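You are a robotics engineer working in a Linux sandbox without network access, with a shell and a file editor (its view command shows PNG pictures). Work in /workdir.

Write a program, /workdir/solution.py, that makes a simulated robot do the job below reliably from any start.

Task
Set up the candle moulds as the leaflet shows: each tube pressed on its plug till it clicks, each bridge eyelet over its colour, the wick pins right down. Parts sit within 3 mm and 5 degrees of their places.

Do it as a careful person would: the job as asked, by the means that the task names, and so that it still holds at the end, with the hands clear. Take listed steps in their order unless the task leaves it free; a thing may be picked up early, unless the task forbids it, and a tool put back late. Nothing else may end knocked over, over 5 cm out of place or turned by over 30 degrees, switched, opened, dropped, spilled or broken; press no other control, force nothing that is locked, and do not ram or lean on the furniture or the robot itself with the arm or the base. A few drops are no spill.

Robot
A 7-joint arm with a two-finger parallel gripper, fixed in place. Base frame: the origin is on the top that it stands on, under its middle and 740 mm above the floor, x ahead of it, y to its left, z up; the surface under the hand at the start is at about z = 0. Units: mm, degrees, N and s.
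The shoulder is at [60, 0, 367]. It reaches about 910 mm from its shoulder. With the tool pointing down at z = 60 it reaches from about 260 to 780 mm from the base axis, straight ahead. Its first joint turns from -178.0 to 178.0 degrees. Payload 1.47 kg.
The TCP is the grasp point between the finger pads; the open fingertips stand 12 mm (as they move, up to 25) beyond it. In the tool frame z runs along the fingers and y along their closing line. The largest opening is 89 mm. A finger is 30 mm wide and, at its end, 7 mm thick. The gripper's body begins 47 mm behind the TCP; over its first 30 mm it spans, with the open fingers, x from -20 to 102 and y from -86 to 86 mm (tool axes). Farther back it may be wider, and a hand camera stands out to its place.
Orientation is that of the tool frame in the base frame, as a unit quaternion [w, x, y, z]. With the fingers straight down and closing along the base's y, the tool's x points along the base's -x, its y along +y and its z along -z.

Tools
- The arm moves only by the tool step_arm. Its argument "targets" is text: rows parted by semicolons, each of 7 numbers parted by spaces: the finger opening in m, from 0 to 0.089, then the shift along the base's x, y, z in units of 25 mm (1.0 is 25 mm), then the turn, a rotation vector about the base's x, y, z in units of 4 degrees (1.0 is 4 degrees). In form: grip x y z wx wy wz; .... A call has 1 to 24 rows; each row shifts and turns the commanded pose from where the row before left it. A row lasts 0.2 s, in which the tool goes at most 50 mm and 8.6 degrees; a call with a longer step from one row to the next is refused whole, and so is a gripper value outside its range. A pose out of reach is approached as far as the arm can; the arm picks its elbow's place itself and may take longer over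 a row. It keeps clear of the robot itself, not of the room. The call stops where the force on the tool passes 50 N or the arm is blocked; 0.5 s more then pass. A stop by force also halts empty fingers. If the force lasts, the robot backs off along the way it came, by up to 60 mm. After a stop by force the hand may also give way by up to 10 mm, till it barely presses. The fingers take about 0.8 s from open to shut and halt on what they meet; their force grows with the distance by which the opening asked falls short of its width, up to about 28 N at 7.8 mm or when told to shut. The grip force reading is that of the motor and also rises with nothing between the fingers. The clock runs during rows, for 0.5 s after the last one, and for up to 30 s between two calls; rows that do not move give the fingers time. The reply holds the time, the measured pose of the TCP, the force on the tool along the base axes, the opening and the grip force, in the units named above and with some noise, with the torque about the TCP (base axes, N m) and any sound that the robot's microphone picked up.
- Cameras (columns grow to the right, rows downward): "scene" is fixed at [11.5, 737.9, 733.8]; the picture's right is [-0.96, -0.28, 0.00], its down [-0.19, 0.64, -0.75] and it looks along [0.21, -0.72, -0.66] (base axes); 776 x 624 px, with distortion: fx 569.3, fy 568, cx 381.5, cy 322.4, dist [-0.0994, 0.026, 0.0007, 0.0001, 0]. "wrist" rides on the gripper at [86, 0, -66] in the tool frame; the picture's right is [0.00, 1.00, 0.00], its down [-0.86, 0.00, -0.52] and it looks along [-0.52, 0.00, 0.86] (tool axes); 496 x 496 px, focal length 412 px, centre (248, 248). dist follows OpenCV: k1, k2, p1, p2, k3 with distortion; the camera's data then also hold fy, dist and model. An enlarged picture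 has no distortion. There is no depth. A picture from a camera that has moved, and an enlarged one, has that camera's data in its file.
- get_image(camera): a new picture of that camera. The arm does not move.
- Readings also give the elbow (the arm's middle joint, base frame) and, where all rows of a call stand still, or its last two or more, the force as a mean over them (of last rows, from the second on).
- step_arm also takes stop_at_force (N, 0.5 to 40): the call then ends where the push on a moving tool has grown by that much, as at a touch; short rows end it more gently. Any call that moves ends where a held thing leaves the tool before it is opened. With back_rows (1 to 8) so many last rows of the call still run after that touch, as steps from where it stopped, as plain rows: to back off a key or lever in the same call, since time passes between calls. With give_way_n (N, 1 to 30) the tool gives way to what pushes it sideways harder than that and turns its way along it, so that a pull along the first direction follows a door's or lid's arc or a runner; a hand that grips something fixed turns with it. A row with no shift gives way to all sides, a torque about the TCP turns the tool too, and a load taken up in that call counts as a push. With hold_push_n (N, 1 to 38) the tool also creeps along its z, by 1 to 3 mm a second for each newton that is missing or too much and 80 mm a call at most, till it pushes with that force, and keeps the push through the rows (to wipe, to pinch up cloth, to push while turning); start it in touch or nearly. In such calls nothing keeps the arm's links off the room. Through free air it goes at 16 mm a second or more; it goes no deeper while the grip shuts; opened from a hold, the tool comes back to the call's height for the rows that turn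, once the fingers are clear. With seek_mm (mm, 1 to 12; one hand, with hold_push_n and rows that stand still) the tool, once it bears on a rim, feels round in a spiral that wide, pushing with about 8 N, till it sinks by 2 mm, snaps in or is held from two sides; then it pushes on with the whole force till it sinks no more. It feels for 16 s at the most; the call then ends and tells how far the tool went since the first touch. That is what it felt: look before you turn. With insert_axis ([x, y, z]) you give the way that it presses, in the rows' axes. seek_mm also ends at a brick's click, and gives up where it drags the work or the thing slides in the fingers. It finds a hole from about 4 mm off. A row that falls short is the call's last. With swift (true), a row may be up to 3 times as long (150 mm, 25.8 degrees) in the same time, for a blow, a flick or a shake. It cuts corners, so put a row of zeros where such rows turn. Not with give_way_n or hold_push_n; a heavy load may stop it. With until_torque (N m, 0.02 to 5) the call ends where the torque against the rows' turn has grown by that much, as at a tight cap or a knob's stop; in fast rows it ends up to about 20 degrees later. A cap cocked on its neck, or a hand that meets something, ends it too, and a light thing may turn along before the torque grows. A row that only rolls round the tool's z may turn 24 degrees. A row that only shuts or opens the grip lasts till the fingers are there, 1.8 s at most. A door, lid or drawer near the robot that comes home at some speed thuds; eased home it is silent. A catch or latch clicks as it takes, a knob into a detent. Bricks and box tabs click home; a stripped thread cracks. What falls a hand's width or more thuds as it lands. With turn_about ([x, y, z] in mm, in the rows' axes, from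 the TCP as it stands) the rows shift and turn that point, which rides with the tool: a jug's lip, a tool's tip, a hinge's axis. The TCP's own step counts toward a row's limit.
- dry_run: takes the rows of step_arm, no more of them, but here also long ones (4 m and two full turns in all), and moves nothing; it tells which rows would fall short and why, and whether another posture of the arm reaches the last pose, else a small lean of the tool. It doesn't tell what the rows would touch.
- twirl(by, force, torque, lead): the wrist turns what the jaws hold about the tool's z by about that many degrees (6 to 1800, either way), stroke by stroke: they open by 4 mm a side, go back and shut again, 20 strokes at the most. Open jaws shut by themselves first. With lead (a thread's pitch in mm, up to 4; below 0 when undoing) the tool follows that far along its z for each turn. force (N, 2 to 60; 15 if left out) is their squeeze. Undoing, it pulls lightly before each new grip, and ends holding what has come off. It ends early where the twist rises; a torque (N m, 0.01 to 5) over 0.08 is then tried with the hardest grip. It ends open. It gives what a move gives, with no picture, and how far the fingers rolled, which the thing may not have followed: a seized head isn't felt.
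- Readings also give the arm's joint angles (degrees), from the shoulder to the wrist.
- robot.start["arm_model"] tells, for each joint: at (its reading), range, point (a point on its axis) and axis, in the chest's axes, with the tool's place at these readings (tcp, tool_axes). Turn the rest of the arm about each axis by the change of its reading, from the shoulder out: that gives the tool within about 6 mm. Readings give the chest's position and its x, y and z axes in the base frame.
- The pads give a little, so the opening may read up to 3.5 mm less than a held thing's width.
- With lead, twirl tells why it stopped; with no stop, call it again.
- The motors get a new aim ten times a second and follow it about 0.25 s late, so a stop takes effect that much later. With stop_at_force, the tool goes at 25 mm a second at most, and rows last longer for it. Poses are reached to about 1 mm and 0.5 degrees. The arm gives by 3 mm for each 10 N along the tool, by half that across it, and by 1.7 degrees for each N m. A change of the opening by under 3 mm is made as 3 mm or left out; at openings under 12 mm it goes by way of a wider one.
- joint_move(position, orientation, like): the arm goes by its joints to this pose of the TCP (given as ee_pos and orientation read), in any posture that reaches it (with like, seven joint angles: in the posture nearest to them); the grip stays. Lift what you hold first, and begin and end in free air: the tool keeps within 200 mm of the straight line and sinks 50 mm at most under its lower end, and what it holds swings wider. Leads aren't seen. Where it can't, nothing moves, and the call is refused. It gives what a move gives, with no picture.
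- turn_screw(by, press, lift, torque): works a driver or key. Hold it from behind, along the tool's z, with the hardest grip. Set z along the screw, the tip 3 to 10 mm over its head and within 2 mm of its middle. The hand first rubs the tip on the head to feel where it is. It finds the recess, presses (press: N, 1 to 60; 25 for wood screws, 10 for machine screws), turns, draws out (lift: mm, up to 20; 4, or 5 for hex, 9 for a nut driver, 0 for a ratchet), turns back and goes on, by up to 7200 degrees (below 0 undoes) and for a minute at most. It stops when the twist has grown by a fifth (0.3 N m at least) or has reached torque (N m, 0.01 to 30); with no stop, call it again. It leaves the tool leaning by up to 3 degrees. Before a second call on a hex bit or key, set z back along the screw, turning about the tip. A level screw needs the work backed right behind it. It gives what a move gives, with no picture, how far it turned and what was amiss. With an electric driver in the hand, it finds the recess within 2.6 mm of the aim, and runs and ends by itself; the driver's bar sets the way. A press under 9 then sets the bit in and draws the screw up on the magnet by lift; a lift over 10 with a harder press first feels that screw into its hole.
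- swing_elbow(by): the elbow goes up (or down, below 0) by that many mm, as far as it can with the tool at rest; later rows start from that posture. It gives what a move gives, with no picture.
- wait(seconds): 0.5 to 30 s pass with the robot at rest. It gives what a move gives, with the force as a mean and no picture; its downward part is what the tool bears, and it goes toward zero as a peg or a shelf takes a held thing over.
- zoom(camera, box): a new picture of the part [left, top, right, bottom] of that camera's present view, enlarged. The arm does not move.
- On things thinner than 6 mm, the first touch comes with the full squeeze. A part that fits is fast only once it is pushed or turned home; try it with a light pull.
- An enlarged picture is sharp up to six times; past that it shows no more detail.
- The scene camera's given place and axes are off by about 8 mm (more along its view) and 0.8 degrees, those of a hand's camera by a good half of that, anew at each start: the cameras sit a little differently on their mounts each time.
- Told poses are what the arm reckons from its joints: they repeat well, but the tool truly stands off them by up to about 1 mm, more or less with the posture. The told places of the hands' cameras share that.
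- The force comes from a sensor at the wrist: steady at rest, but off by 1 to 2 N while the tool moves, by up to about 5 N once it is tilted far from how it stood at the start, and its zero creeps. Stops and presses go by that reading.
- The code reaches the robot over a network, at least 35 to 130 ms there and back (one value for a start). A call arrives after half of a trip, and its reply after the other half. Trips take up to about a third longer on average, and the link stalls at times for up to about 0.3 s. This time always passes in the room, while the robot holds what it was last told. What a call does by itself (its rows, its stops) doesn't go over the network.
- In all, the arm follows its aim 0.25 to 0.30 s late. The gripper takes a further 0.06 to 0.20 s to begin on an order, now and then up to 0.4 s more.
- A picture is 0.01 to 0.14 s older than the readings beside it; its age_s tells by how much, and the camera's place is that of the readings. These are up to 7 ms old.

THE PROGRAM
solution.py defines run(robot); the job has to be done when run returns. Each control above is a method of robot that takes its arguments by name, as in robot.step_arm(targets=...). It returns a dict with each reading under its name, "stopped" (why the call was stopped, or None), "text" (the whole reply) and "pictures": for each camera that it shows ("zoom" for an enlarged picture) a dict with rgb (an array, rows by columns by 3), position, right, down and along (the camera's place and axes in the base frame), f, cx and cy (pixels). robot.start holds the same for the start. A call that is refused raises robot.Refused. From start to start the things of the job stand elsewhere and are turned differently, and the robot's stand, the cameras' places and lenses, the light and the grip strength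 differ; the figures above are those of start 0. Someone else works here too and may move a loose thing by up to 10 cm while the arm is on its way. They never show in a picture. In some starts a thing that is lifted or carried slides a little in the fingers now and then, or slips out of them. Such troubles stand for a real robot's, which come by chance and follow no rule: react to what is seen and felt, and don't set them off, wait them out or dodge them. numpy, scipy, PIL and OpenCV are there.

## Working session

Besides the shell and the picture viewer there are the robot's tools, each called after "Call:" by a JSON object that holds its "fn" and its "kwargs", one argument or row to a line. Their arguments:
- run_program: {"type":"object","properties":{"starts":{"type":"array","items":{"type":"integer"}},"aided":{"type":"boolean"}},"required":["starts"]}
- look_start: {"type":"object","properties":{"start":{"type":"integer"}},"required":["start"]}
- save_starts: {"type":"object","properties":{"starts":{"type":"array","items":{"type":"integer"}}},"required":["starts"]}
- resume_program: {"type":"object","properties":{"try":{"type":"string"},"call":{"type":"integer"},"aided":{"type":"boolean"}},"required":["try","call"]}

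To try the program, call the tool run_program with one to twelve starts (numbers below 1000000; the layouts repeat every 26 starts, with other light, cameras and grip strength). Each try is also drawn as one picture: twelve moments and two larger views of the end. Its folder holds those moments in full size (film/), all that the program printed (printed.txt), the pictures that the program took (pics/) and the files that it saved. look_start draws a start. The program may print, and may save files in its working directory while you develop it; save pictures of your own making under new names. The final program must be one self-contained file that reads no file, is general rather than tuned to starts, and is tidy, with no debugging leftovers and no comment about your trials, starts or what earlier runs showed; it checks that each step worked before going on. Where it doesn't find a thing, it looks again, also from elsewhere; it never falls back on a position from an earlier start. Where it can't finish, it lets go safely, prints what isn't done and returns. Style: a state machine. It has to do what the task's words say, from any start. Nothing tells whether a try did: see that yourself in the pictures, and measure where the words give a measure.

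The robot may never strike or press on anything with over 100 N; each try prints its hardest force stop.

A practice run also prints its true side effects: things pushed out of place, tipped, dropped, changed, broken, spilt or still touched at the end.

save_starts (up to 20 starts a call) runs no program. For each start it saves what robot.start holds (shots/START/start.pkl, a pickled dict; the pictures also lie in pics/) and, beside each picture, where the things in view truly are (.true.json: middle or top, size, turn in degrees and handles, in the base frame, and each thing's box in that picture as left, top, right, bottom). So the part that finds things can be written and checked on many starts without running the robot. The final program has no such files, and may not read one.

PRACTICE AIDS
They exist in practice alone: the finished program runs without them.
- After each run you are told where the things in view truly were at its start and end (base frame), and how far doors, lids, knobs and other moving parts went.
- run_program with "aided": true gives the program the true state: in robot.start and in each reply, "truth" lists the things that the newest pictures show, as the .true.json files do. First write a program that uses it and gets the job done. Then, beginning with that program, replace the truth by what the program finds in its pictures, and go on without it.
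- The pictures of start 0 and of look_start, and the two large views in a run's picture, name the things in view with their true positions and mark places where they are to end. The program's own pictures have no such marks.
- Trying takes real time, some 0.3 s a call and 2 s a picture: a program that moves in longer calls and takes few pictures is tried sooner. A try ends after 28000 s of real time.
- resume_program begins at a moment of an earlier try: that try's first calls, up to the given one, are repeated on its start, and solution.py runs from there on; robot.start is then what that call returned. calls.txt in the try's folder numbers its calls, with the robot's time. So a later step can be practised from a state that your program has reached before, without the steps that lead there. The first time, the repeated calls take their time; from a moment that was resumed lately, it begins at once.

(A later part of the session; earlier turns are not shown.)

```bash
cd /workdir && cat src/j_parts.py src/e_shapes.py; cat dev/wrap.py dev/rp.py dev/dv.py
```

```text
# ---------------------------------------------------------------- finding the loose parts

def colour_mask(view, colour):
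    if colour not in view.cache:
        _, red, blue = np.moveaxis(view.tones(0.8), -1, 0)
        masks = {"red": (red + 0.8 * blue > 0.33) & (red > 0.48),
                 "yellow": (blue + 0.9 * red < -0.38) & (blue < -0.58),
                 "teal": (red < -0.27) & (blue > -0.35)}
        view.cache.update({name: mask.astype(np.float32) for name, mask in masks.items()})
    return view.cache[colour]


def blobs(view, colour, smallest, largest, known):
    """The patches of a colour, not on a known solid, whose area (square mm) lies in a range: mask and middle."""
    mask = colour_mask(view, colour).copy()
    mask[rows, columns] = ~hidden(known, view.eye, view.at_height(np.column_stack([columns, rows]), 0))
    gap = int(np.clip(6 * view.f / view.eye[2], 3, 25))
    count, labels, _, middles = cv2.connectedComponentsWithStats(cv2.dilate(mask.astype(np.uint8), np.ones((gap, gap))))
    sizes = np.bincount(labels.ravel(), mask.ravel())
    for i in range(1, count):
        if smallest < sizes[i] * (view.depth(view.at_height(middles[i], 30)) / view.f) ** 2 < largest:
            yield mask * (labels == i), middles[i]


def painted_side(radius, low, high):
    """Points on a cylinder's side, and their outward normals times the areas they stand for."""
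    angles, shares = grid(np.arange(0, 360, 10), np.linspace(0.1, 0.9, 5))
    points = radius * heading(angles) + (low + shares[:, None] * (high - low)) * EZ
    return np.stack([points, heading(angles) * 2 * np.pi * radius * (high - low) / len(angles)])


def painted_end(inner, outer, middle, normal):
    """The same for a flat ring."""
    angles, shares = grid(np.arange(0, 360, 15), np.linspace(0.15, 0.85, 4))
    points = middle + np.sqrt(inner ** 2 + shares[:, None] * (outer ** 2 - inner ** 2)) * heading(angles)
    return np.stack([points, 0 * points + normal * np.pi * (outer ** 2 - inner ** 2) / len(angles)])


def painted_drum(radius, low, high):
    return np.hstack([painted_side(radius, low, high), painted_end(0, radius, low * EZ, -EZ),
                      painted_end(0, radius, high * EZ, EZ)])


def seen_paint(paint, poses, view):
    """For each pose, the painted points, and how many square pixels each stands for."""
    points, normals = apply(poses, paint[0]), paint[1] @ np.swapaxes(poses[:, :3, :3], 1, 2)
    return points, np.maximum(dot(normals, view.eye - points), 0) * view.f ** 2 / view.depth(points).clip(1) ** 3


def evidence(shape, at, views, blockers, tolerance):
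    """The number of a shape's edge points that lie near a seen edge, less a price for each that should."""
    total = 0.0
    for view in views:
        scan = Scan(view, shape, at, 4 * tolerance, blockers)
        if scan.count:
            total += (scan.support(tolerance * scan.per_mm / scan.step)[:, HALF_SCAN] - 0.35).sum()
    return total


def grasps(width, tilts, anchors, insets, offsets, face, wanted):
    """Tool poses in a part's frame that close along its y axis, and a cost for each.

    An anchor on the part lies on the pad, at an inset from its tip and an offset from its middle.
    face holds points at which the pads can touch; the wanted number of them should lie on the pad.
    """
    tip = finger_reach(width)
    tools = np.array([pose(anchor) @ turn(EY, 180 + tilt) @ pose((offset, 0, inset - tip))
                      for tilt, anchor, inset, offset in itertools.product(tilts, anchors, insets, offsets)])
    local = apply(inverse(tools), face)
    touching = ((np.abs(local[..., 0]) < 13.5) & (local[..., 2] < tip) & (local[..., 2] > tip - 30)).sum(1)
    costs = (2 * np.maximum(1, wanted / touching.clip(1)) ** 2 + np.abs(local.mean(1)[:, 0]) / 6
             + angle_between(z_axis(tools), -EZ).clip(0, 30) / 10)
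    return tools[touching > 0.5 * wanted], costs[touching > 0.5 * wanted]


def axis_points(low, high):
    return np.arange(low + 0.25, high, 0.5)[:, None] * EZ


class Part:
    """A loose part that is round about its z axis.

    home is its place in the stand's frame. On its way there it may first touch at the height entry above it,
    and it is in once it is no higher than slack. sway is how far a guess at its tilt may be off.
    """

    spins = np.arange(0, 360, 15.0)
    sway, touch = 5.0, 5.0

    def __init__(self, name, colour, shape, paints, width, length, home):
        self.name, self.colour, self.shape, self.paints = name, colour, shape, paints
        self.width, self.length, self.home = width, length, pose(home)
        self.outline = np.vstack([solid.outline() for solid in shape.solids])

    def middle(self, at):
        return origin(at) + z_axis(at) * self.length / 2

    def apart(self, a, b):
        """How far two poses differ: the shift of the middle and the turn."""
        return np.array([norm(self.middle(a) - self.middle(b)), angle_between(z_axis(a), z_axis(b))])

    def resting(self, axes):
        """Poses with these z axes, centred over the origin, that touch the floor at height zero."""
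        poses = np.array([along((0, 0, 0), axis) @ pose((0, 0, -self.length / 2)) for axis in axes])
        return shifted(poses, -apply(poses, self.outline)[..., 2].min(1)[:, None] * EZ)

    def lying(self, step):
        return self.resting(heading(np.arange(0, 360, step)))

    def rests(self):
        """The ways in which it may be found."""
        return np.concatenate([self.resting([EZ, -EZ]), self.lying(7.5)])

    def parkings(self):
        """The ways in which it can be set aside, the better first."""
        return [self.resting([EZ]), self.lying(45)]

    def colour_share(self, poses, views, blockers=()):
        """For each pose, how much of what should be coloured is; a half where none of it shows."""
        right, total = np.full(len(poses), 4.0), 8.0
        for view, (colour, paint) in itertools.product(views, self.paints.items()):
            points, areas = seen_paint(paint, poses, view)
            areas = areas * view.shows(points, blockers) / view.f ** 2 * 1e5
            right = right + dot(areas, sample(colour_mask(view, colour), view.project(points)))
            total = total + areas.sum(1)
        return right / total

    def covering(self, view, mask, middle, floor):
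        """Resting poses whose coloured faces would cover a blob."""
        paint, = self.paints.values()
        poses = shifted(self.rests(), floor * EZ + view.at_height(middle, floor + 20) * [1, 1, 0])
        for _ in range(2):
            points, areas = seen_paint(paint, poses, view)
            centres = (points * areas[..., None]).sum(1) / areas.sum(1)[:, None].clip(1e-6)
            poses = shifted(poses, view.at_height(middle, centres[:, 2]) - centres)
        points, areas = seen_paint(paint, poses, view)
        areas = areas * view.shows(points)
        both = dot(areas, sample(mask, view.project(points)))
        overlaps = both / (areas.sum(1) + mask.sum() - both)
        return poses[overlaps > max(0.25, 0.6 * overlaps.max())]

    def patches(self, view, world):
        """The blobs in a view that may belong to it."""
        colour, = self.paints
        return blobs(view, colour, self.width, 3 * self.width ** 2, world.coloured(colour, self.name))

    def guesses(self, views, world):
        return [at for view in views for mask, middle in self.patches(view, world)
                for floor in world.floors(view, middle) for at in self.covering(view, mask, middle, floor)]

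    def fit(self, at, views, shift, tilt, blockers=(), reaches=(6.0, 2.5)):
        frame = pose(self.middle(at), at[:3, :3])
        return fit(self.shape, at, views, [shift] * 3 + [tilt, tilt, 0], frame, blockers, reaches)

    def confirm(self, at, views, shift, tilt, blockers):
        """The pose near a guess at which the views show it; None where they do not."""
        at, agreement = self.fit(at, views, shift, tilt, blockers)
        return at if agreement > 0.52 and self.colour_share(at[None], views, blockers)[0] > 0.35 else None

    def recognise(self, views, world):
        """The pose that the views bear out best; None where there is none."""
        blockers, poses = world.solids([self.name]), np.array(self.guesses(views, world))
        if len(poses) == 0:
            return None
        shares = self.colour_share(poses, views, blockers)
        poses = poses[[i for i in np.argsort(-shares)[:90] if shares[i] > 0.25]]
        tried = []
        for at in sorted(poses, key=lambda at: -evidence(self.shape, at, views, blockers, 1.5)):
            if len(tried) < 7 and all((self.apart(at, other) > (6, 4 * self.sway)).any() for other in tried):
                tried.append(at)
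        found = [at for at in (self.confirm(at, views, 3.5, self.sway, blockers) for at in tried) if at is not None]
        return max(found, key=lambda at: evidence(self.shape, at, views, blockers, 0.4), default=None)


class Plug(Part):
    sway, entry, slack, hover = 8.0, STAND_TOP - SEAT_FLOOR, 2.8, 40.0

    def __init__(self, colour):
        radius = TUBE_RADIUS[colour] + 1.5
        super().__init__(f"{colour} plug", colour, PLUG[colour], {colour: painted_drum(radius - 0.5, 0, 18)},
                         2 * radius, PLUG_HEIGHT, (SEAT_X[colour], 0, SEAT_FLOOR))
        self.grasps = grasps(self.width, np.arange(-165, 181, 15), [10.4 * EZ], (3.5, 6.5), (-9, 0, 9),
                             axis_points(0, FLANGE_TOP), 14)

    def rests(self):
        leaning = [EZ + 0.42 * side for side in heading(np.arange(0, 360, 45))]
        return np.concatenate([self.resting([EZ, -EZ] + leaning), self.lying(22.5)])


class Tube(Part):
    entry, slack, hover = PLUG_HEIGHT - FLANGE_TOP, 4.0, 40.0

    def __init__(self, colour):
        radius = TUBE_RADIUS[colour]
        super().__init__(f"{colour} tube", colour, TUBE[colour], {colour: painted_side(radius + 0.3, *BAND)},
                         2 * radius, TUBE_LENGTH, (SEAT_X[colour], 0, SEAT_FLOOR + FLANGE_TOP))
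        self.grasps = grasps(self.width, np.arange(-165, 181, 15), [z * EZ for z in (25, 35, 45, 55)], (8, 14), [0],
                             axis_points(0, TUBE_LENGTH), 52)


class Pin(Part):
    sway, touch, entry, slack, hover = 3.0, 4.0, PIN_NECK, 20.0, PIN_NECK + 22

    def __init__(self, colour):
        tip = POST_SHOULDER + BRIDGE_THICKNESS - PIN_NECK
        super().__init__(f"pin for the {colour} mould", colour, PIN, {}, 15.0, PIN_LENGTH, (SEAT_X[colour], 0, tip))
        self.grasps = grasps(self.width, np.arange(-75, 76, 15), [101 * EZ], (4, 6), (-8, 0, 8),
                             axis_points(94.5, 107.5), 22)

    def lying(self, step):
        return self.resting(heading(np.arange(0, 360, step)) + 0.063 * EZ)

    def guesses(self, views, world):
        return []

    def parkings(self):
        return [self.lying(45)]


class Bridge(Part):
    """The one part that is not round: its x axis runs from the red eyelet to the teal one."""

    spins = np.zeros(1)
    entry, slack, hover = POST_TOP - POST_SHOULDER, 3.5, 40.0

    def __init__(self):
        paints = {c: painted_end(4.6, 7.2, np.array([SEAT_X[c], 0, BRIDGE_THICKNESS]), EZ) for c in COLOURS}
        super().__init__("bridge", None, BRIDGE, paints, 20.0, BRIDGE_THICKNESS, (0, 0, POST_SHOULDER))
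        x, z = grid(np.arange(-129, 130, 2), np.arange(1, 10, 2))
        tools, costs = grasps(self.width, np.arange(-45, 46, 15), [(x, 0, 5) for x in range(-96, 97, 12)],
                              (3.5, 7), [0], np.column_stack([x, 0 * x, z]), 50)
        self.grasps = np.concatenate([tools, turn(EZ, 180) @ tools]), np.tile(costs, 2)

    def apart(self, a, b):
        return np.array([norm(self.middle(a) - self.middle(b)), norm(rotation_between(a, b))])

    def parkings(self):
        return [turn(EZ, np.arange(0, 360, 30))]

    def patches(self, view, world):
        return [blob for c in COLOURS for blob in blobs(view, c, 25, 400, world.coloured(c, self.name))]

    def guesses(self, views, world):
        """Level poses that put two eyelets on blobs of their colours."""
        spots = [(SEAT_X[c], view.at_height(middle, floor + BRIDGE_THICKNESS)) for view in views for c in COLOURS
                 for _, middle in blobs(view, c, 25, 400, world.coloured(c, self.name))
                 for floor in (0, BOARD_TOP, REST_TOP, STAND_TOP, HOLDER_TOP, POST_SHOULDER - 3, POST_TOP)]
        return [flat(*(a - BRIDGE_THICKNESS * EZ), bearing(b - a)) @ pose((-x_a, 0, 0))
                for (x_a, a), (x_b, b) in itertools.permutations(spots, 2)
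                if x_a < x_b and abs(a[2] - b[2]) < 1 and abs(norm(b - a) - (x_b - x_a)) < 5]

    def fit(self, at, views, shift, tilt, blockers=(), reaches=(6.0, 2.5)):
        frame = pose(self.middle(at), at[:3, :3])
        return fit(self.shape, at, views, [shift] * 3 + [tilt, tilt / 4, tilt / 4], frame, blockers, reaches)

COLOURS = ("red", "yellow", "teal")
TUBE_RADIUS = dict(zip(COLOURS, (16.0, 20.0, 24.0)))
SEAT_X = dict(zip(COLOURS, (-70.0, -6.0, 66.0)))
STAND_TOP, SEAT_FLOOR, POST_X, POST_SHOULDER, POST_TOP = 25.0, 20.0, 118.0, 108.0, 124.0
FLANGE_TOP, PLUG_HEIGHT, TUBE_LENGTH, BAND = 14.0, 22.0, 70.0, (52.0, 62.0)
BRIDGE_THICKNESS, PIN_NECK, PIN_LENGTH = 10.0, 92.0, 110.0
BOARD_TOP, REST_TOP, HOLDER_TOP, HOLDERS = 8.0, 16.0, 53.0, ((-60.0, 35.0), (0.0, 35.0), (60.0, 35.0))


def plug_shape(radius):
    flange, spigot = radius + 1.5, radius - 2.7
    return Shape([cylinder(flange, 0, FLANGE_TOP), cylinder(spigot, FLANGE_TOP, 20), cylinder(spigot - 1.3, 20, 22)],
                 rings=[(0, 0, flange), (0, FLANGE_TOP, flange), (0, FLANGE_TOP, spigot), (0, 20, spigot),
                        (0, PLUG_HEIGHT, spigot - 1.3)],
                 barrels=[(0, flange, 0, FLANGE_TOP), (0, spigot, FLANGE_TOP, 20)], spacing=2.0)


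def tube_shape(radius):
    return Shape([cylinder(radius, 0, TUBE_LENGTH)],
                 rings=[(0, z, r) for z in (0, TUBE_LENGTH) for r in (radius, radius - 1.6)]
                 + [(0, z, radius + 0.3) for z in BAND],
                 barrels=[(0, radius, 0, TUBE_LENGTH)], spacing=2.0)


def stand_shape():
    base = box((-132, 132), (-42, 42), (0, STAND_TOP))
    posts = [(x, r, low, high) for x in (-POST_X, POST_X)
             for r, low, high in ((7.0, STAND_TOP, POST_SHOULDER), (4.0, POST_SHOULDER, POST_TOP - 1))]
    rings = [(SEAT_X[c], STAND_TOP, TUBE_RADIUS[c] + 3.3) for c in COLOURS]
    rings += [(x, z, r) for x in (-POST_X, POST_X) for z, r in ((POST_SHOULDER, 7.0), (POST_TOP, 3.0))]
    return Shape([base] + [cylinder(r, low, high, x) for x, r, low, high in posts], rings, posts,
                 [edge for edge in box_edges(base) if edge[:, 2].min() > 0])


def bridge_shape():
    bar = box((-130, 130), (-10, 10), (0, BRIDGE_THICKNESS))
    rings = [(SEAT_X[c], BRIDGE_THICKNESS, r) for c in COLOURS for r in (7.5, 4.3)]
    rings += [(x, z, 4.7) for x in (-POST_X, POST_X) for z in (0, BRIDGE_THICKNESS)]
    return Shape([bar], rings, lines=box_edges(bar))


def pin_shape():
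    return Shape([cylinder(1.5, 0, PIN_NECK), cylinder(7.5, 94.5, 107.5), cylinder(5, 107.5, PIN_LENGTH)],
                 rings=[(0, 94.5, 7.5), (0, 107.5, 7.5), (0, PIN_LENGTH, 5)],
                 barrels=[(0, 1.5, 2, PIN_NECK), (0, 7.5, 94.5, 107.5)], spacing=1.5)


def board_shape(length, width, holders=(), rests=()):
    """A felt board with a wooden rim."""
    slab = box((-length / 2, length / 2), (-width / 2, width / 2), (0, BOARD_TOP))
    felt = Solid(slab.frame, slab.half - [5, 5, 0], False)
    return Shape([slab] + [cylinder(8, 0, HOLDER_TOP, x, y) for x, y in holders] + list(rests),
                 lines=[edge for edge in box_edges(felt) if edge[:, 2].min() > 0], spacing=4)


def leaflet_shape():
    """A card that leans back (toward +y) from its lower edge on the x axis, on two props and a flat foot."""
    lean = turn(EX, 60)
    card = box((-210, 210), (0, 303), (-3, 0))
    return Shape([card.placed(lean), box((-210, 210), (10, 193), (0, 2)), box((-175, 175), (70, 175), (0, 110))],
                 lines=[apply(lean, edge) for edge in box_edges(card) if edge[:, 2].min() > -1], spacing=6)


PLUG = {c: plug_shape(TUBE_RADIUS[c]) for c in COLOURS}
TUBE = {c: tube_shape(TUBE_RADIUS[c]) for c in COLOURS}
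STAND, BRIDGE, PIN, LEAFLET = stand_shape(), bridge_shape(), pin_shape(), leaflet_shape()
TUBE_BOARD = board_shape(180, 230)
PIN_BOARD = board_shape(270, 140, HOLDERS, [box((x - 7, x + 7), (-55, -15), (0, REST_TOP)) for x in (-38, 38)])
import pickle as _pickle, time as _time, traceback as _tb
class Recorder:
    def __init__(s, robot):
        s._r=robot; s.start=robot.start; s.Refused=robot.Refused; s.log=[('start',{},s.slim(robot.start))]; s.truth={}; s.t=0
    def slim(s,r):
        r=dict(r)
        if r.get('pictures'): r['pictures']={k:dict(p,rgb=int(np.asarray(p['rgb'])[::7,::7,:3].sum())) for k,p in r['pictures'].items()}
        return r
    def __getattr__(s,name):
        def f(**kw):
            try: r=getattr(s._r,name)(**kw)
            except s.Refused as e:
                s.log.append((name,kw,{'refused':str(e)})); TR(f'  !refused {name} {e}'); raise
            s.log.append((name,kw,s.slim(r))); s.t=r.get('time_s',s.t)
            if r.get('stopped') and 'as was asked' not in r['stopped']: TR(f"  !{len(s.log)-1} {name} stopped: {r['stopped'][:90]}")
            if r.get('heard'): TR(f"  !{len(s.log)-1} heard {r['heard']} F={r.get('wrist_force')}")
            return r
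        return f
TRACE=[]
def TR(t): TRACE.append(t)
_fit=fit; FITS=[]
def fit(shape,at,views,*a,**k):
    r=_fit(shape,at,views,*a,**k); FITS.append((shape,at,views,r)); return r
def _r(v): return np.round(v,1).tolist()
def traced(job,robot,name):
    f=getattr(job,name)
    def g():
        n=len(robot.log); FITS.clear(); t=_time.time(); k=len(TRACE); note=''
        try: return f()
        except Trouble as e: note=f' TROUBLE {e}'; raise
        finally:
            p=job.part
            if name in('reach','carry','let_go','review','look_in_hand','check'):
                note=''.join(f' [{r[1]:.2f} d{_r(origin(r[0])-origin(at))} r{norm(rotation_between(at,r[0])):.1f}]' for _,at,_,r in FITS)+note
            if name=='put' and job.held is not None: note=f' h={job.arm.tool[2,3]-(job.goal@inverse(job.held))[2,3]:.1f} calls={len(robot.log)-n}'+note
            if name=='take': note=f' open={job.arm.opening} lean={angle_between(z_axis(job.arm.tool),-EZ):.0f}'+note
            if name=='calibrate': note=f" mount {_r(origin(job.arm.mount))} {np.round(rotation_between(np.eye(4),job.arm.mount),2)} stand {_r(origin(job.world.poses['stand'])[:2])} {bearing(job.world.poses['stand'][:3,0]):.1f}"+note
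            if name=='take_stock': note=f' missing {[q.name for q in job.missing()]}'+note
            if name!='choose' or note: TRACE.insert(k,f"{n} {robot.t:.0f}s {name} {p.name[:10] if p else ''}{note}")
    g.__name__=name
    setattr(job,name,g)
def run(robot):
    robot=Recorder(robot); job=Job(robot); t0=_time.time()
    for name in 'survey calibrate take_stock search choose choose_parking reach take carry choose_other_place put let_go finish_part review get_free give_up look_in_hand check'.split():
        if hasattr(job,name): traced(job,robot,name)
    try: job.run()
    except Exception: TR(_tb.format_exc()); print('CRASH')
    TR(f'end {robot.t:.0f}s real {_time.time()-t0:.0f}s calls {len(robot.log)}')
    open('trace.txt','w').write('\n'.join(TRACE)+'\n')
    if not getattr(robot._r,'replay',0): _pickle.dump(robot.log,open('log.pkl','wb'))
    return job if getattr(robot._r,'replay',0) else None
"""replay(run, upto=None, src=None) re-runs a try offline with the solution.py stored in its folder (or the current src)"""
import pickle,glob,os,sys,cv2,numpy as np
np.set_printoptions(precision=2,suppress=True,linewidth=170)
class End(BaseException): pass
def folder(run): return sorted(glob.glob(f'/workdir/runs/{run}'))[-1] if '_' in run else glob.glob(f'/workdir/runs/{run}_*')[0]
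def getlog(run): return pickle.load(open(folder(run)+'/log.pkl','rb'))
class Replay:
    replay=1
    class Refused(Exception): pass
    def __init__(s,run,upto):
        s.dir=folder(run); s.log=getlog(run); s.i=0; s.upto=upto; s.files={}
        files=[f for f in sorted(glob.glob(s.dir+'/pics/*.png'),key=lambda f:int(os.path.basename(f).split('_')[0])) if not os.path.basename(f).startswith('000')]
        k=0
        for i,(n,kw,r) in enumerate(s.log):
            if i and r.get('pictures'): s.files[i]=files[k] if k<len(files) else None; k+=1
        s.start=s.log[0][2]; s.start=dict(s.start,pictures={})
    def reply(s,i):
        r=dict(s.log[i][2])
        if r.get('pictures'): r['pictures']={k:dict(p,rgb=cv2.imread(s.files[i])[:,:,::-1]) for k,p in r['pictures'].items()}
        return r
    def __getattr__(s,name):
        def f(**kw):
            s.i+=1
            if s.i>=min(len(s.log),s.upto or 1e9): raise End()
            if s.log[s.i][0]!=name: print('DIVERGED',s.i,name,s.log[s.i][0]); raise End()
            if 'refused' in s.log[s.i][2]: raise s.Refused(s.log[s.i][2]['refused'])
            return s.reply(s.i)
        return f
def replay(run,upto=None,current=False):
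    G={}; src=open('/workdir/solution.py' if current else folder(run)+'/solution.py').read(); exec(compile(src,'sol','exec'),G)
    R=Replay(run,upto); job=G['Job'](R); R.job=job
    try: job.run()
    except End: pass
    return G,job,R
def truth(log,name):
    return [(i,r['time_s'],t) for i,(n,k,r) in enumerate(log) for t in r.get('truth',[]) if t['name']==name]
import pickle,json,sys,os,glob,time
for _n in sorted(glob.glob('/workdir/src/*.py')): exec(compile(open(_n).read(),_n,'exec'))
np.set_printoptions(precision=2,suppress=True,linewidth=170)
def Tof(r):
    q=r['orientation']; return pose(r['ee_pos'],Rotation.from_quat([*q[1:],q[0]]).as_matrix())
def logviews(run):
    out={}
    for i,(tag,r,last) in enumerate(pickle.load(open(glob.glob(f'/workdir/runs/{run}*')[0]+'/log.pkl','rb'))):
        if r.get('pictures'):
            T=Tof(last); v=View(list(r['pictures'].values())[0],screens=[s.placed(T) for s in finger_solids(last['opening'])]); v.tag=tag; v.tool=T; v.opening=last['opening']; out[i]=v
    return out
def draw(v,items,scale=1,text='',gamma=.75):
    im=(255*(v.rgb[:,:,::-1]/255)**gamma).astype(np.uint8); im=cv2.resize(im,None,fx=scale,fy=scale,interpolation=cv2.INTER_CUBIC if scale>1 else cv2.INTER_AREA)
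    for it in items:
        s=Scan(v,it[0],it[1],1.2,it[2] if len(it)>2 else ())
        if s.count:
            ok=edge_equations(s,.2)[2]
            for p,o in zip(s.pixels,ok): cv2.circle(im,tuple(int(x*8) for x in (p+.5)*scale-.5),9,(0,255,0) if o else (255,0,255),-1,cv2.LINE_AA,3)
    cv2.putText(im,text,(3,14),0,.5,(0,255,255)); return im
def sheet(ims,cols=4,name='a'):
    h=max(i.shape[0] for i in ims); w=max(i.shape[1] for i in ims)
    ims=[np.pad(i,((0,h-i.shape[0]),(0,w-i.shape[1]),(0,0))) for i in ims]
    while len(ims)%cols: ims.append(ims[0]*0)
    cv2.imwrite(f'/workdir/tmp/{name}.png',np.vstack([np.hstack(ims[i:i+cols]) for i in range(0,len(ims),cols)]))
```

```bash
cd /workdir && for s in 2 3 5 7; do echo "=== $s"; cut -c1-170 runs/015_start$s/trace.txt | head -70; done
```

```text
=== 2
1 20s survey 
17 57s calibrate  mount [-5.0, 3.8, 0.5] [ 0.16 -0.54 -0.36] stand [268.0, 86.9] -109.2
51 70s take_stock  missing ['red plug', 'yellow plug', 'red tube', 'yellow tube', 'teal tube'] TROUBLE there is no free way for the arm
67 109s survey 
86 147s calibrate  mount [-5.5, 3.5, 0.5] [ 0.08 -0.51 -0.33] stand [268.0, 86.8] -109.2
122 194s take_stock  missing []
167 219s reach red plug [0.99 d[-0.1, -0.5, 0.5] r0.9]
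179 237s take red plug open=34.7 lean=1
190 247s carry red plug [0.94 d[-0.0, -0.4, -0.7] r0.5]
198 257s put red plug h=-0.3 calls=7
205 261s let_go red plug [1.00 d[-0.5, -0.2, 0.6] r0.4]
208 261s finish_part red plug
208 261s choose_parking yellow plu TROUBLE the yellow plug cannot be taken where it lies
208 263s get_free yellow plu
209 284s search yellow plu
234 300s reach yellow plu [1.00 d[0.7, -0.0, 0.1] r1.1]
243 315s take yellow plu open=42.8 lean=0
252 326s carry yellow plu [0.97 d[-0.6, 0.3, -0.4] r0.2]
261 339s put yellow plu h=-0.1 calls=9
270 342s let_go yellow plu [1.00 d[0.7, 0.5, 0.4] r0.5]
273 342s finish_part yellow plu
273 342s choose_parking teal plug TROUBLE the teal plug cannot be taken where it lies
273 345s get_free teal plug
274 434s search teal plug TROUBLE the teal plug was not found
382 438s get_free teal plug
383 529s search teal plug TROUBLE the teal plug was not found
493 533s get_free teal plug
494 600s search teal plug
577 600s choose_parking teal plug TROUBLE the teal plug cannot be taken where it lies
577 605s get_free teal plug
578 687s search teal plug TROUBLE the teal plug was not found
685 692s get_free teal plug
686 762s search teal plug
773 762s choose_parking teal plug TROUBLE the teal plug cannot be taken where it lies
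773 767s get_free teal plug
774 862s search teal plug TROUBLE the teal plug was not found
887 867s get_free teal plug
888 960s search teal plug TROUBLE the teal plug was not found
998 960s give_up teal plug
end 960s real 1430s calls 998
=== 3
1 19s survey 
17 55s calibrate  mount [3.5, -4.2, 0.3] [ 0.12  0.36 -0.01] stand [464.1, 17.4] -135.1
53 95s take_stock  missing []
92 120s reach red plug [0.98 d[0.9, -0.5, 0.5] r1.0]
98 136s take red plug open=33.9 lean=0
109 147s carry red plug [0.97 d[-1.2, -0.6, -1.1] r0.5]
117 158s put red plug h=2.3 calls=9
126 162s let_go red plug [0.98 d[0.3, -0.3, 0.5] r0.1]
129 162s finish_part red plug
129 175s reach yellow plu [1.00 d[0.6, 1.0, 0.6] r1.0]
139 192s take yellow plu open=42.9 lean=0
150 203s carry yellow plu [0.87 d[-0.2, -0.2, -0.1] r0.2]
159 213s put yellow plu h=-0.2 calls=7
166 216s let_go yellow plu [0.99 d[-0.0, 1.0, 0.2] r0.2]
169 216s finish_part yellow plu
169 228s reach teal plug [0.90 d[-1.6, 2.8, 0.0] r3.2]
178 244s take teal plug open=49.6 lean=17
189 255s carry teal plug [0.88 d[-0.0, -0.5, 0.1] r0.6]
197 267s put teal plug h=-0.0 calls=9
206 271s let_go teal plug [0.98 d[0.5, 0.1, 0.1] r0.2]
209 271s finish_part teal plug
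209 284s reach teal tube [0.15 d[0.5, -0.9, -0.3] r1.5] TROUBLE the teal tube is not where it was
218 286s get_free teal tube
219 302s search teal tube
242 318s reach teal tube [0.96 d[0.9, 0.3, 0.8] r0.2]
251 335s take teal tube open=47.7 lean=0
262 346s carry teal tube [0.97 d[0.2, -0.7, 0.0] r0.3]
271 354s put teal tube h=1.3 calls=5
276 357s let_go teal tube [0.98 d[0.8, -0.1, 1.0] r0.2]
279 371s finish_part teal tube
  !285 heard snap F=[-0.3, -0.7, 2.8]
288 380s reach yellow tub [0.94 d[0.6, 0.9, 0.2] r0.2]
294 397s take yellow tub open=39.7 lean=1
305 406s carry yellow tub [0.99 d[-0.1, -0.5, -0.3] r0.0]
312 415s put yellow tub h=0.8 calls=7
319 419s let_go yellow tub [0.98 d[0.4, 0.0, 0.9] r0.1]
322 439s finish_part yellow tub
  !333 heard snap F=[0.0, 0.2, 2.6]
336 439s choose_parking red tube
336 448s reach red tube [0.12 d[0.1, -0.0, -0.5] r0.8] TROUBLE the red tube is not where it was
344 450s get_free red tube
345 466s search red tube
368 479s reach red tube [0.92 d[-1.2, -1.2, 1.2] r0.6]
374 496s take red tube open=31.4 lean=15
385 501s carry red tube TROUBLE joint_move was refused: it found no way there; nothing moved
  !refused joint_move it found no way there; nothing moved
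388 502s get_free red tube
389 502s carry red tube TROUBLE joint_move was refused: it found no way there; nothing moved
  !refused joint_move it found no way there; nothing moved
390 504s get_free red tube
391 504s carry red tube TROUBLE joint_move was refused: it found no way there; nothing moved
  !refused joint_move it found no way there; nothing moved
392 505s get_free red tube
393 505s carry red tube TROUBLE joint_move was refused: it found no way there; nothing moved
  !refused joint_move it found no way there; nothing moved
394 507s get_free red tube
395 507s carry red tube TROUBLE joint_move was refused: it found no way there; nothing moved
  !refused joint_move it found no way there; nothing moved
396 508s get_free red tube
397 508s carry red tube TROUBLE joint_move was refused: it found no way there; nothing moved
  !refused joint_move it found no way there; nothing moved
398 510s get_free red tube
399 511s carry red tube TROUBLE joint_move was refused: it found no way there; nothing moved
  !refused joint_move it found no way there; nothing moved
401 511s give_up red tube
end 511s real 787s calls 401
=== 5
1 20s survey 
18 56s calibrate  mount [2.9, -4.9, 1.2] [ 0.36 -0.1  -0.03] stand [280.8, -0.3] -74.5
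49 102s take_stock  missing []
93 136s reach teal plug [0.96 d[-0.8, 0.6, 0.7] r0.7]
103 153s take teal plug open=50.7 lean=1
  !113 heard thud, thud, thud F=[0.1, 0.2, -0.4]
114 162s carry teal plug [0.87 d[-0.5, 0.5, -0.2] r0.4]
121 174s put teal plug h=1.0 calls=9
130 178s let_go teal plug [0.98 d[0.4, 0.4, 1.2] r0.2]
133 178s finish_part teal plug
133 190s reach yellow plu [0.98 d[-0.4, 0.9, 0.1] r0.2]
143 205s take yellow plu open=30.7 lean=0 TROUBLE the fingers did not get the yellow plug
153 209s get_free yellow plu
155 227s search yellow plu
180 245s reach yellow plu [0.96 d[-0.4, 0.7, -0.4] r3.3]
190 257s take yellow plu open=42.9 lean=0
197 265s carry yellow plu [0.89 d[-0.2, 0.5, -0.4] r0.1]
204 274s put yellow plu h=0.5 calls=6
210 277s let_go yellow plu [0.99 d[0.5, 0.0, 1.0] r0.1]
213 277s finish_part yellow plu
213 287s reach red plug [0.99 d[0.2, 0.5, 0.3] r1.2]
219 304s take red plug open=34.8 lean=1
230 312s carry red plug [0.89 d[0.1, 0.8, 0.1] r1.0]
236 324s put red plug h=0.2 calls=9
245 328s let_go red plug [0.98 d[0.9, -0.3, 0.5] r0.3]
248 328s finish_part red plug
248 338s reach teal tube [0.06 d[0.7, 0.7, -0.3] r2.8] TROUBLE the teal tube is not where it was
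255 340s get_free teal tube
256 422s search teal tube TROUBLE the teal tube was not found
363 425s get_free teal tube
364 529s search teal tube TROUBLE the teal tube was not found
502 532s get_free teal tube
503 638s search teal tube TROUBLE the teal tube was not found
639 641s get_free teal tube
640 710s search teal tube TROUBLE the teal tube was not found
727 713s get_free teal tube
728 798s search teal tube TROUBLE the teal tube was not found
839 801s get_free teal tube
840 908s search teal tube TROUBLE the teal tube was not found
978 911s get_free teal tube
979 978s search teal tube TROUBLE the teal tube was not found
1065 978s give_up teal tube
end 978s real 1388s calls 1065
=== 7
1 19s survey 
17 57s calibrate  mount [3.3, -0.3, -2.1] [ 0.15 -0.41  0.12] stand [305.1, 161.4] -179.8
51 106s take_stock  missing []
93 135s reach yellow plu [0.98 d[-0.7, 0.4, 0.0] r1.0]
102 148s take yellow plu open=42.2 lean=0
110 152s carry yellow plu [0.91 d[-0.7, 0.0, -0.2] r0.3]
114 161s put yellow plu h=0.3 calls=6
120 165s let_go yellow plu [1.00 d[0.4, 0.5, 0.7] r0.3]
123 165s finish_part yellow plu
123 172s reach teal plug [0.99 d[0.1, -0.3, -0.7] r0.8]
128 189s take teal plug open=50.0 lean=1
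138 198s carry teal plug [0.91 d[-0.4, -0.0, -0.1] r0.2]
145 207s put teal plug h=0.1 calls=6
151 210s let_go teal plug [0.99 d[0.1, -0.5, 0.5] r0.2]
154 210s finish_part teal plug
154 221s reach red plug [0.98 d[-1.0, -4.6, 1.0] r0.8]
160 231s reach red plug [0.95 d[0.1, -0.3, -0.1] r0.4]
168 249s take red plug open=34.7 lean=0
179 257s carry red plug [0.98 d[-0.2, -0.5, -0.8] r0.7]
186 266s put red plug h=2.5 calls=7
193 270s let_go red plug [1.00 d[-0.8, 0.6, 0.3] r0.1]
196 270s finish_part red plug
196 283s reach teal tube [0.99 d[-0.8, 1.0, 0.4] r0.3]
205 301s take teal tube open=47.3 lean=0
216 310s carry teal tube [1.00 d[0.3, 0.4, 0.1] r0.2]
224 323s put teal tube h=1.8 calls=9
233 326s let_go teal tube [0.99 d[0.4, 0.1, 1.8] r0.1]
236 336s finish_part teal tube
  !239 heard snap F=[-0.1, 0.2, 0.7]
242 349s reach yellow tub [0.93 d[-1.3, -3.8, -0.7] r0.7]
251 352s reach yellow tub [0.92 d[0.1, -0.2, 0.2] r0.1]
254 365s take yellow tub open=39.1 lean=30
262 377s carry yellow tub [1.00 d[0.1, -0.8, 0.3] r0.7]
270 390s put yellow tub h=1.6 calls=9
279 393s let_go yellow tub [1.00 d[0.6, 0.1, 1.8] r0.2]
282 416s finish_part yellow tub
  !295 heard snap F=[-1.9, 1.8, 5.6]
298 427s reach red tube [0.95 d[3.1, 0.7, -1.3] r0.7]
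306 434s reach red tube [0.94 d[-0.3, 0.2, -0.0] r0.0]
312 451s take red tube open=31.3 lean=14
323 454s carry red tube TROUBLE the arm stopped on its way: the held thing left the tool; the commanded pose is now the measured one
  !324 joint_move stopped: the held thing left the tool; the commanded pose is now the measured one
325 458s get_free red tube
  !325 heard thud F=[-0.4, -0.2, -0.1]
327 606s search red tube
509 606s choose_parking red tube TROUBLE the red tube cannot be taken where it lies
509 611s get_free red tube
510 721s search red tube TROUBLE there is no place to look from
658 725s get_free red tube
659 841s search red tube TROUBLE there is no place to look from
811 844s get_free red tube
812 962s search red tube TROUBLE there is no place to look from
963 966s get_free red tube
964 1065s search red tube
1095 1065s choose_parking red tube TROUBLE the red tube cannot be taken where it lies
1095 1069s get_free red tube
1096 1185s search red tube TROUBLE there is no place to look from
1247 1190s get_free red tube
1248 1308s search red tube
1401 1308s choose_parking red tube TROUBLE the red tube cannot be taken where it lies
1401 1308s give_up red tube
end 1308s real 1889s calls 1401
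```

```bash
cd /workdir && for s in 13 14 16 25; do echo "=== $s"; cut -c1-170 runs/015_start$s/trace.txt | grep -v -E "let_go .*\]$|finish_part|heard snap|put .* calls=[0-9]+$|get_free|!refused" | head -42; done; ls runs/015_start5 runs/015_start5/film
```

```text
=== 13
1 20s survey 
18 54s calibrate  mount [-3.5, -6.2, -2.8] [ 0.17 -0.43  0.02] stand [322.5, -365.9] -95.0
52 92s take_stock  missing []
89 121s reach teal plug [0.96 d[-0.1, 0.1, 0.5] r0.6]
98 138s take teal plug open=50.9 lean=0
109 148s carry teal plug [0.92 d[0.4, 0.4, 0.1] r0.3]
126 171s reach yellow plu [0.98 d[0.4, 0.2, 0.1] r0.8]
133 185s take yellow plu open=42.9 lean=0
142 197s carry yellow plu [0.92 d[0.0, 0.4, 0.0] r0.4]
163 221s reach red plug [1.00 d[0.3, 0.3, 0.2] r0.1]
171 238s take red plug open=34.9 lean=16
182 248s carry red plug [0.94 d[-0.2, 0.5, -0.1] r0.2]
201 278s reach yellow tub [0.99 d[0.4, 0.4, 0.1] r0.2]
211 291s take yellow tub open=39.7 lean=15
219 303s carry yellow tub [0.97 d[1.0, -0.0, -1.6] r0.5]
253 349s reach teal tube [0.98 d[-0.3, -0.5, 0.0] r0.6]
260 366s take teal tube open=48.0 lean=15
271 366s carry teal tube TROUBLE joint_move was refused: it found no way there; nothing moved
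273 367s carry teal tube TROUBLE joint_move was refused: it found no way there; nothing moved
275 369s carry teal tube TROUBLE joint_move was refused: it found no way there; nothing moved
277 370s carry teal tube TROUBLE joint_move was refused: it found no way there; nothing moved
279 385s carry teal tube [0.97 d[-0.5, 0.7, 0.5] r0.1]
317 426s choose_parking red tube TROUBLE the red tube cannot be taken where it lies
318 524s search red tube
436 524s choose_parking red tube
436 542s reach red tube [0.92 d[0.1, 0.9, 0.0] r0.4]
446 561s take red tube open=31.4 lean=0
459 567s carry red tube TROUBLE joint_move was refused: it found no way there; nothing moved
463 568s carry red tube TROUBLE joint_move was refused: it found no way there; nothing moved
465 570s carry red tube TROUBLE joint_move was refused: it found no way there; nothing moved
467 571s carry red tube TROUBLE joint_move was refused: it found no way there; nothing moved
469 573s carry red tube TROUBLE joint_move was refused: it found no way there; nothing moved
471 576s carry red tube TROUBLE joint_move was refused: it found no way there; nothing moved
474 578s carry red tube TROUBLE joint_move was refused: it found no way there; nothing moved
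475 578s give_up red tube
end 578s real 869s calls 475
=== 14
1 21s survey 
18 54s calibrate  mount [0.2, -1.2, 2.2] [-0.33 -0.44 -0.17] stand [277.4, 6.4] -87.7
52 100s take_stock  missing []
94 134s reach teal plug [0.99 d[-0.1, 0.3, 0.4] r0.6]
103 151s take teal plug open=50.8 lean=0
114 151s carry teal plug
114 151s choose_other_place teal plug
114 156s carry teal plug [0.86 d[-0.6, 0.6, -0.1] r0.6]
127 172s let_go teal plug [0.97 d[0.4, -0.2, -0.1] r0.4] TROUBLE the teal plug has to be taken again
131 184s reach teal plug [0.91 d[-0.2, -0.0, -0.6] r0.1]
139 202s take teal plug open=50.8 lean=0
150 214s carry teal plug [0.85 d[-0.1, 0.5, -0.3] r0.8]
168 235s reach yellow plu [0.98 d[-0.1, -0.0, -0.1] r0.4]
175 253s take yellow plu open=42.3 lean=1
186 264s carry yellow plu [0.90 d[-0.7, 0.3, -0.4] r0.6]
207 284s reach red plug TROUBLE joint_move was refused: it found no way there; nothing moved
211 286s reach red plug TROUBLE joint_move was refused: it found no way there; nothing moved
213 288s reach red plug TROUBLE joint_move was refused: it found no way there; nothing moved
215 298s reach red plug TROUBLE the arm stopped on its way: stopped in row 8: the arm was blocked (arm near the robot's body); the commanded pose is now the measured one
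  !217 step_arm stopped: stopped in row 8: the arm was blocked (arm near the robot's body); the commanded pose is n
219 300s reach red plug TROUBLE joint_move was refused: it found no way there; nothing moved
221 303s reach red plug TROUBLE joint_move was refused: it found no way there; nothing moved
223 305s reach red plug TROUBLE joint_move was refused: it found no way there; nothing moved
225 309s reach red plug TROUBLE joint_move was refused: it found no way there; nothing moved
227 309s give_up red plug
end 309s real 487s calls 227
=== 16
1 20s survey 
18 56s calibrate  mount [1.4, 1.4, -4.0] [-0.01  0.09 -0.06] stand [279.4, -88.5] -136.6
52 99s take_stock  missing []
91 128s reach red plug [0.99 d[0.0, -1.1, 0.9] r0.5]
98 146s take red plug open=34.8 lean=0
109 156s carry red plug [0.98 d[-0.3, -0.2, -0.1] r0.0]
130 184s reach yellow plu [0.99 d[0.4, -0.8, 0.5] r0.2]
140 202s take yellow plu open=42.8 lean=0
151 208s carry yellow plu [0.93 d[-0.6, -0.3, 0.3] r0.1]
168 236s reach teal plug [0.99 d[0.2, -0.8, 1.5] r1.0]
177 253s take teal plug open=49.6 lean=0
188 262s carry teal plug [0.90 d[0.6, 0.4, 0.3] r0.1]
207 291s reach yellow tub [0.98 d[-0.4, -1.4, 0.7] r0.4]
216 308s take yellow tub open=39.2 lean=30
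227 312s carry yellow tub TROUBLE joint_move was refused: it found no way there; nothing moved
231 316s carry yellow tub TROUBLE joint_move was refused: it found no way there; nothing moved
234 317s carry yellow tub TROUBLE joint_move was refused: it found no way there; nothing moved
236 318s carry yellow tub TROUBLE joint_move was refused: it found no way there; nothing moved
238 320s carry yellow tub TROUBLE joint_move was refused: it found no way there; nothing moved
240 333s carry yellow tub [1.00 d[-0.2, -0.1, -0.2] r0.1]
271 375s reach red tube [0.99 d[-0.7, -0.2, 1.4] r0.1]
277 392s take red tube open=32.0 lean=33
288 392s carry red tube TROUBLE there is no free way for the arm
289 394s carry red tube TROUBLE there is no free way for the arm
290 396s carry red tube TROUBLE there is no free way for the arm
291 398s carry red tube TROUBLE there is no free way for the arm
292 400s carry red tube TROUBLE there is no free way for the arm
293 403s carry red tube TROUBLE there is no free way for the arm
294 405s carry red tube TROUBLE there is no free way for the arm
295 407s carry red tube TROUBLE there is no free way for the arm
295 407s give_up red tube
end 407s real 656s calls 295
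=== 25
1 20s survey 
17 54s calibrate  mount [-3.1, 0.3, -3.5] [-0.16  0.21 -0.35] stand [307.6, 241.1] -2.3
48 98s take_stock  missing []
87 112s reach yellow plu [0.37 d[-1.0, -1.7, 1.2] r4.6] TROUBLE the yellow plug is not where it was
94 132s search yellow plu
118 151s reach yellow plu [0.98 d[-0.2, 0.3, -0.3] r0.3]
127 168s take yellow plu open=41.5 lean=1
138 173s carry yellow plu [0.87 d[0.5, -0.4, -0.1] r0.1]
154 189s choose_parking red plug
154 195s reach red plug [0.51 d[-0.4, 2.5, -0.3] r1.4] TROUBLE the red plug is not where it was
160 214s search red plug
183 232s reach red plug [1.00 d[0.5, 0.1, -0.5] r0.8]
193 249s take red plug open=34.1 lean=28
204 259s carry red plug [0.96 d[0.7, -0.3, -0.2] r0.1]
224 275s choose_parking teal plug TROUBLE the teal plug cannot be taken where it lies
226 296s search teal plug
249 312s reach teal plug [0.97 d[-0.2, 0.1, -0.3] r0.6]
258 330s take teal plug open=49.2 lean=0
269 340s carry teal plug [0.87 d[-0.1, -0.2, -0.1] r0.2]
286 367s reach yellow tub [0.94 d[-3.1, -2.3, 0.3] r0.3]
296 374s reach yellow tub [0.95 d[0.1, -0.1, -0.3] r0.0]
302 391s take yellow tub open=39.1 lean=15
313 391s carry yellow tub TROUBLE joint_move was refused: it found no way there; nothing moved
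315 392s carry yellow tub TROUBLE joint_move was refused: it found no way there; nothing moved
317 394s carry yellow tub TROUBLE joint_move was refused: it found no way there; nothing moved
319 396s carry yellow tub TROUBLE joint_move was refused: it found no way there; nothing moved
321 397s carry yellow tub TROUBLE joint_move was refused: it found no way there; nothing moved
323 399s carry yellow tub TROUBLE joint_move was refused: it found no way there; nothing moved
325 400s carry yellow tub TROUBLE joint_move was refused: it found no way there; nothing moved
327 402s carry yellow tub TROUBLE joint_move was refused: it found no way there; nothing moved
328 402s give_up yellow tub
end 402s real 617s calls 328
runs/015_start5:
calls.txt
film
film.png
pics
printed.txt
solution.py
trace.txt

runs/015_start5/film:
00_0s.png
01_40s.png
02_78s.png
03_102s.png
04_165s.png
05_233s.png
06_324s.png
07_447s.png
08_614s.png
09_720s.png
10_843s.png
11_978s.png
```

View /workdir/runs/015_start5/film.png

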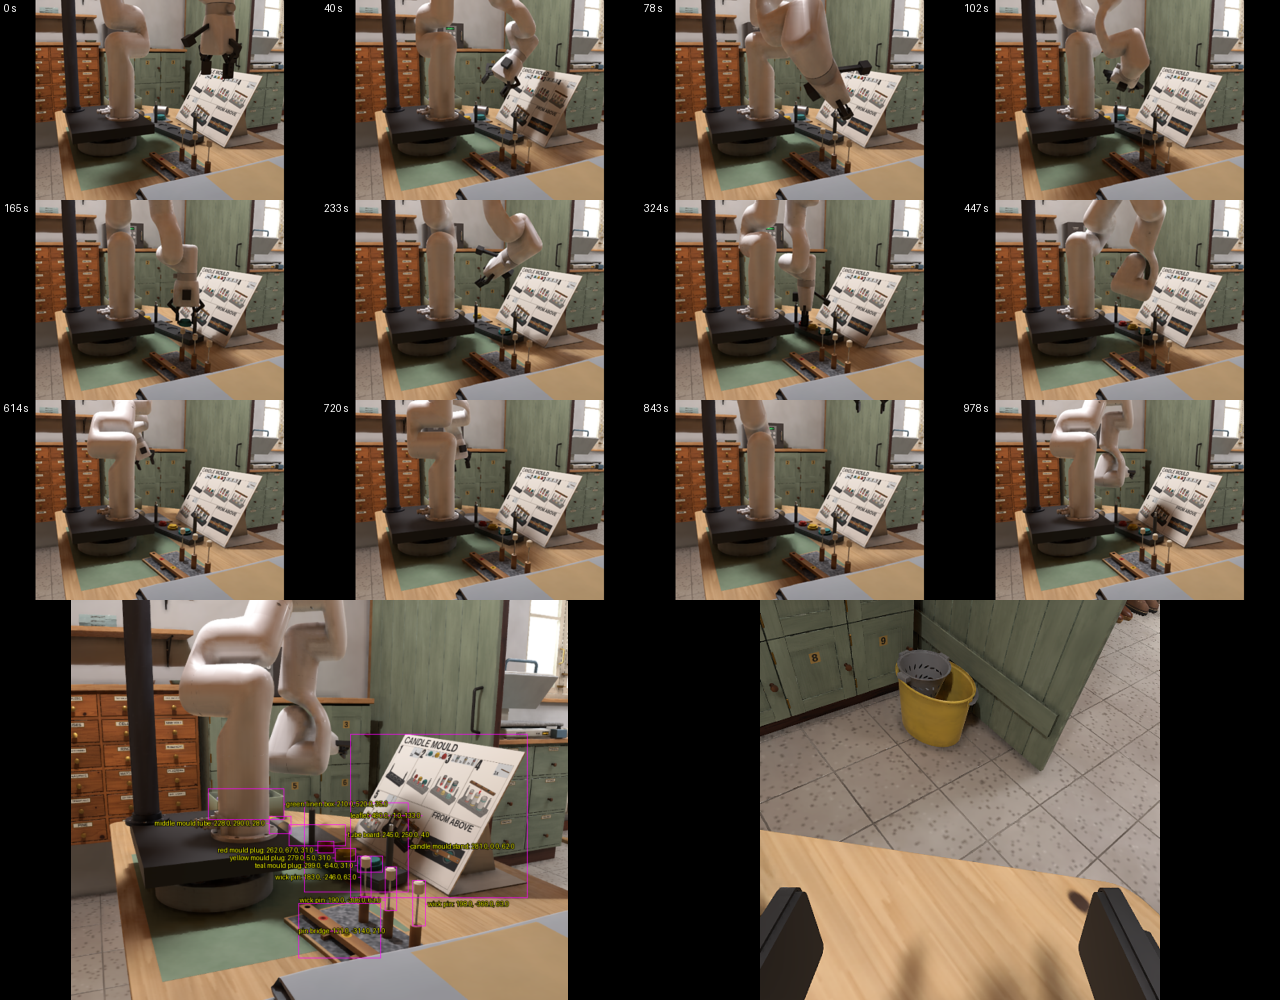

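```bash
cd /workdir && ls -la runs/015_start*/log.pkl; du -sh runs/015_start*; sed -n 92,116p runs/015_start5/calls.txt | cut -c1-220; ls runs/015_start5/pics | head -140 | tr '\n' ' '
```

```text
53M	runs/015_start13
28M	runs/015_start14
24M	runs/015_start16
159M	runs/015_start2
38M	runs/015_start25
36M	runs/015_start3
193M	runs/015_start5
233M	runs/015_start7
92 102.1 s zoom
93 124.3 s joint_move
94 126.3 s joint_move
95 127.7 s step_arm
96 129.2 s wait
97 130.3 s step_arm
98 131.5 s step_arm
99 132.7 s step_arm
100 134.0 s step_arm
101 135.6 s step_arm
102 135.7 s zoom
103 137.0 s step_arm
104 138.2 s step_arm
105 139.5 s step_arm
106 140.7 s step_arm
107 144.3 s step_arm
108 145.6 s step_arm
109 146.8 s step_arm
110 148.0 s step_arm
111 149.2 s step_arm
112 151.1 s step_arm
113 153.3 s step_arm
114 155.2 s joint_move
115 156.8 s wait
116 157.8 s step_arm
000_scene.json 000_scene.png 000_wrist.json 000_wrist.png 006_wrist.json 006_wrist.png 009_wrist.json 009_wrist.png 013_wrist.json 013_wrist.png 017_wrist.json 017_wrist.png 020_wrist.json 020_wrist.png 024_wrist.json 024_wrist.png 025_zoom.json 025_zoom.png 026_zoom.json 026_zoom.png 027_zoom.json 027_zoom.png 028_zoom.json 028_zoom.png 032_wrist.json 032_wrist.png 033_zoom.json 033_zoom.png 034_zoom.json 034_zoom.png 035_zoom.json 035_zoom.png 036_zoom.json 036_zoom.png 043_wrist.json 043_wrist.png 044_zoom.json 044_zoom.png 045_zoom.json 045_zoom.png 046_zoom.json 046_zoom.png 047_zoom.json 047_zoom.png 053_wrist.json 053_wrist.png 054_zoom.json 054_zoom.png 055_zoom.json 055_zoom.png 056_zoom.json 056_zoom.png 057_zoom.json 057_zoom.png 061_wrist.json 061_wrist.png 062_zoom.json 062_zoom.png 063_zoom.json 063_zoom.png 064_zoom.json 064_zoom.png 065_zoom.json 065_zoom.png 070_wrist.json 070_wrist.png 071_zoom.json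 071_zoom.png 072_zoom.json 072_zoom.png 073_zoom.json 073_zoom.png 074_zoom.json 074_zoom.png 083_wrist.json 083_wrist.png 084_zoom.json 084_zoom.png 085_zoom.json 085_zoom.png 086_zoom.json 086_zoom.png 087_zoom.json 087_zoom.png 092_wrist.json 092_wrist.png 093_zoom.json 093_zoom.png 094_zoom.json 094_zoom.png 095_zoom.json 095_zoom.png 096_zoom.json 096_zoom.png 1000_zoom.json 1000_zoom.png 1001_zoom.json 1001_zoom.png 1002_zoom.json 1002_zoom.png 1003_zoom.json 1003_zoom.png 1009_wrist.json 1009_wrist.png 1010_zoom.json 1010_zoom.png 1011_zoom.json 1011_zoom.png 1012_zoom.json 1012_zoom.png 1013_zoom.json 1013_zoom.png 1018_wrist.json 1018_wrist.png 1019_zoom.json 1019_zoom.png 1020_zoom.json 1020_zoom.png 1021_zoom.json 1021_zoom.png 1022_zoom.json 1022_zoom.png 1026_wrist.json 1026_wrist.png 1027_zoom.json 1027_zoom.png 1028_zoom.json 1028_zoom.png 1029_zoom.json 1029_zoom.png 1030_zoom.json 1030_zoom.png 1037_wrist.json 1037_wrist.png 1038_zoom.json 1038_zoom.png 1039_zoom.json 1039_zoom.png 1040_zoom.json 1040_zoom.png ls: cannot access 'runs/015_start*/log.pkl': No such file or directory
```

```bash
cd /workdir && sed -i "s/getattr(robot._r,'replay',0)/(type(robot._r).__name__=='Replay')/g" dev/wrap.py && cat runs/015_start5/printed.txt | head -20; ls runs/015_start5/pics | grep png | sort -n | sed -n 38,56p | tr '\n' ' '; cat tmp/mont.py; python tmp/mont.py tmp/a.png 3 420 runs/015_start5/pics/083_wrist.png runs/015_start5/pics/092_wrist.png runs/015_start5/film/03_102s.png runs/015_start5/film/04_165s.png $(ls runs/015_start5/pics/1[0-9][0-9]_*.png | head -5)
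```

```text
Setback: the fingers did not get the yellow plug
Setback: the teal tube is not where it was
Setback: the teal tube was not found
Setback: the teal tube was not found
Setback: the teal tube was not found
Setback: the teal tube was not found
Setback: the teal tube was not found
Setback: the teal tube was not found
Setback: the teal tube was not found
Not done: red tube, yellow tube, teal tube, bridge, pin for the red mould, pin for the yellow mould, pin for the teal mould
083_wrist.png 084_zoom.png 085_zoom.png 086_zoom.png 087_zoom.png 092_wrist.png 093_zoom.png 094_zoom.png 095_zoom.png 096_zoom.png 104_wrist.png 105_zoom.png 106_zoom.png 107_zoom.png 108_zoom.png 120_zoom.png 141_zoom.png 155_zoom.png 166_zoom.png import sys,cv2,numpy as np
out,cols,w=sys.argv[1],int(sys.argv[2]),int(sys.argv[3])
ims=[]
for f in sys.argv[4:]:
    im=cv2.imread(f); im=cv2.resize(im,(w,int(im.shape[0]*w/im.shape[1])),interpolation=cv2.INTER_AREA if w<im.shape[1] else cv2.INTER_CUBIC)
    cv2.putText(im,f.split('/')[-1][:-4],(3,14),0,0.45,(0,255,255),1); ims.append(im)
h=max(i.shape[0] for i in ims)
ims=[np.pad(i,((0,h-i.shape[0]),(0,0),(0,0))) for i in ims]
while len(ims)%cols: ims.append(np.zeros_like(ims[0]))
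cv2.imwrite(out,np.vstack([np.hstack(ims[i:i+cols]) for i in range(0,len(ims),cols)]))
```

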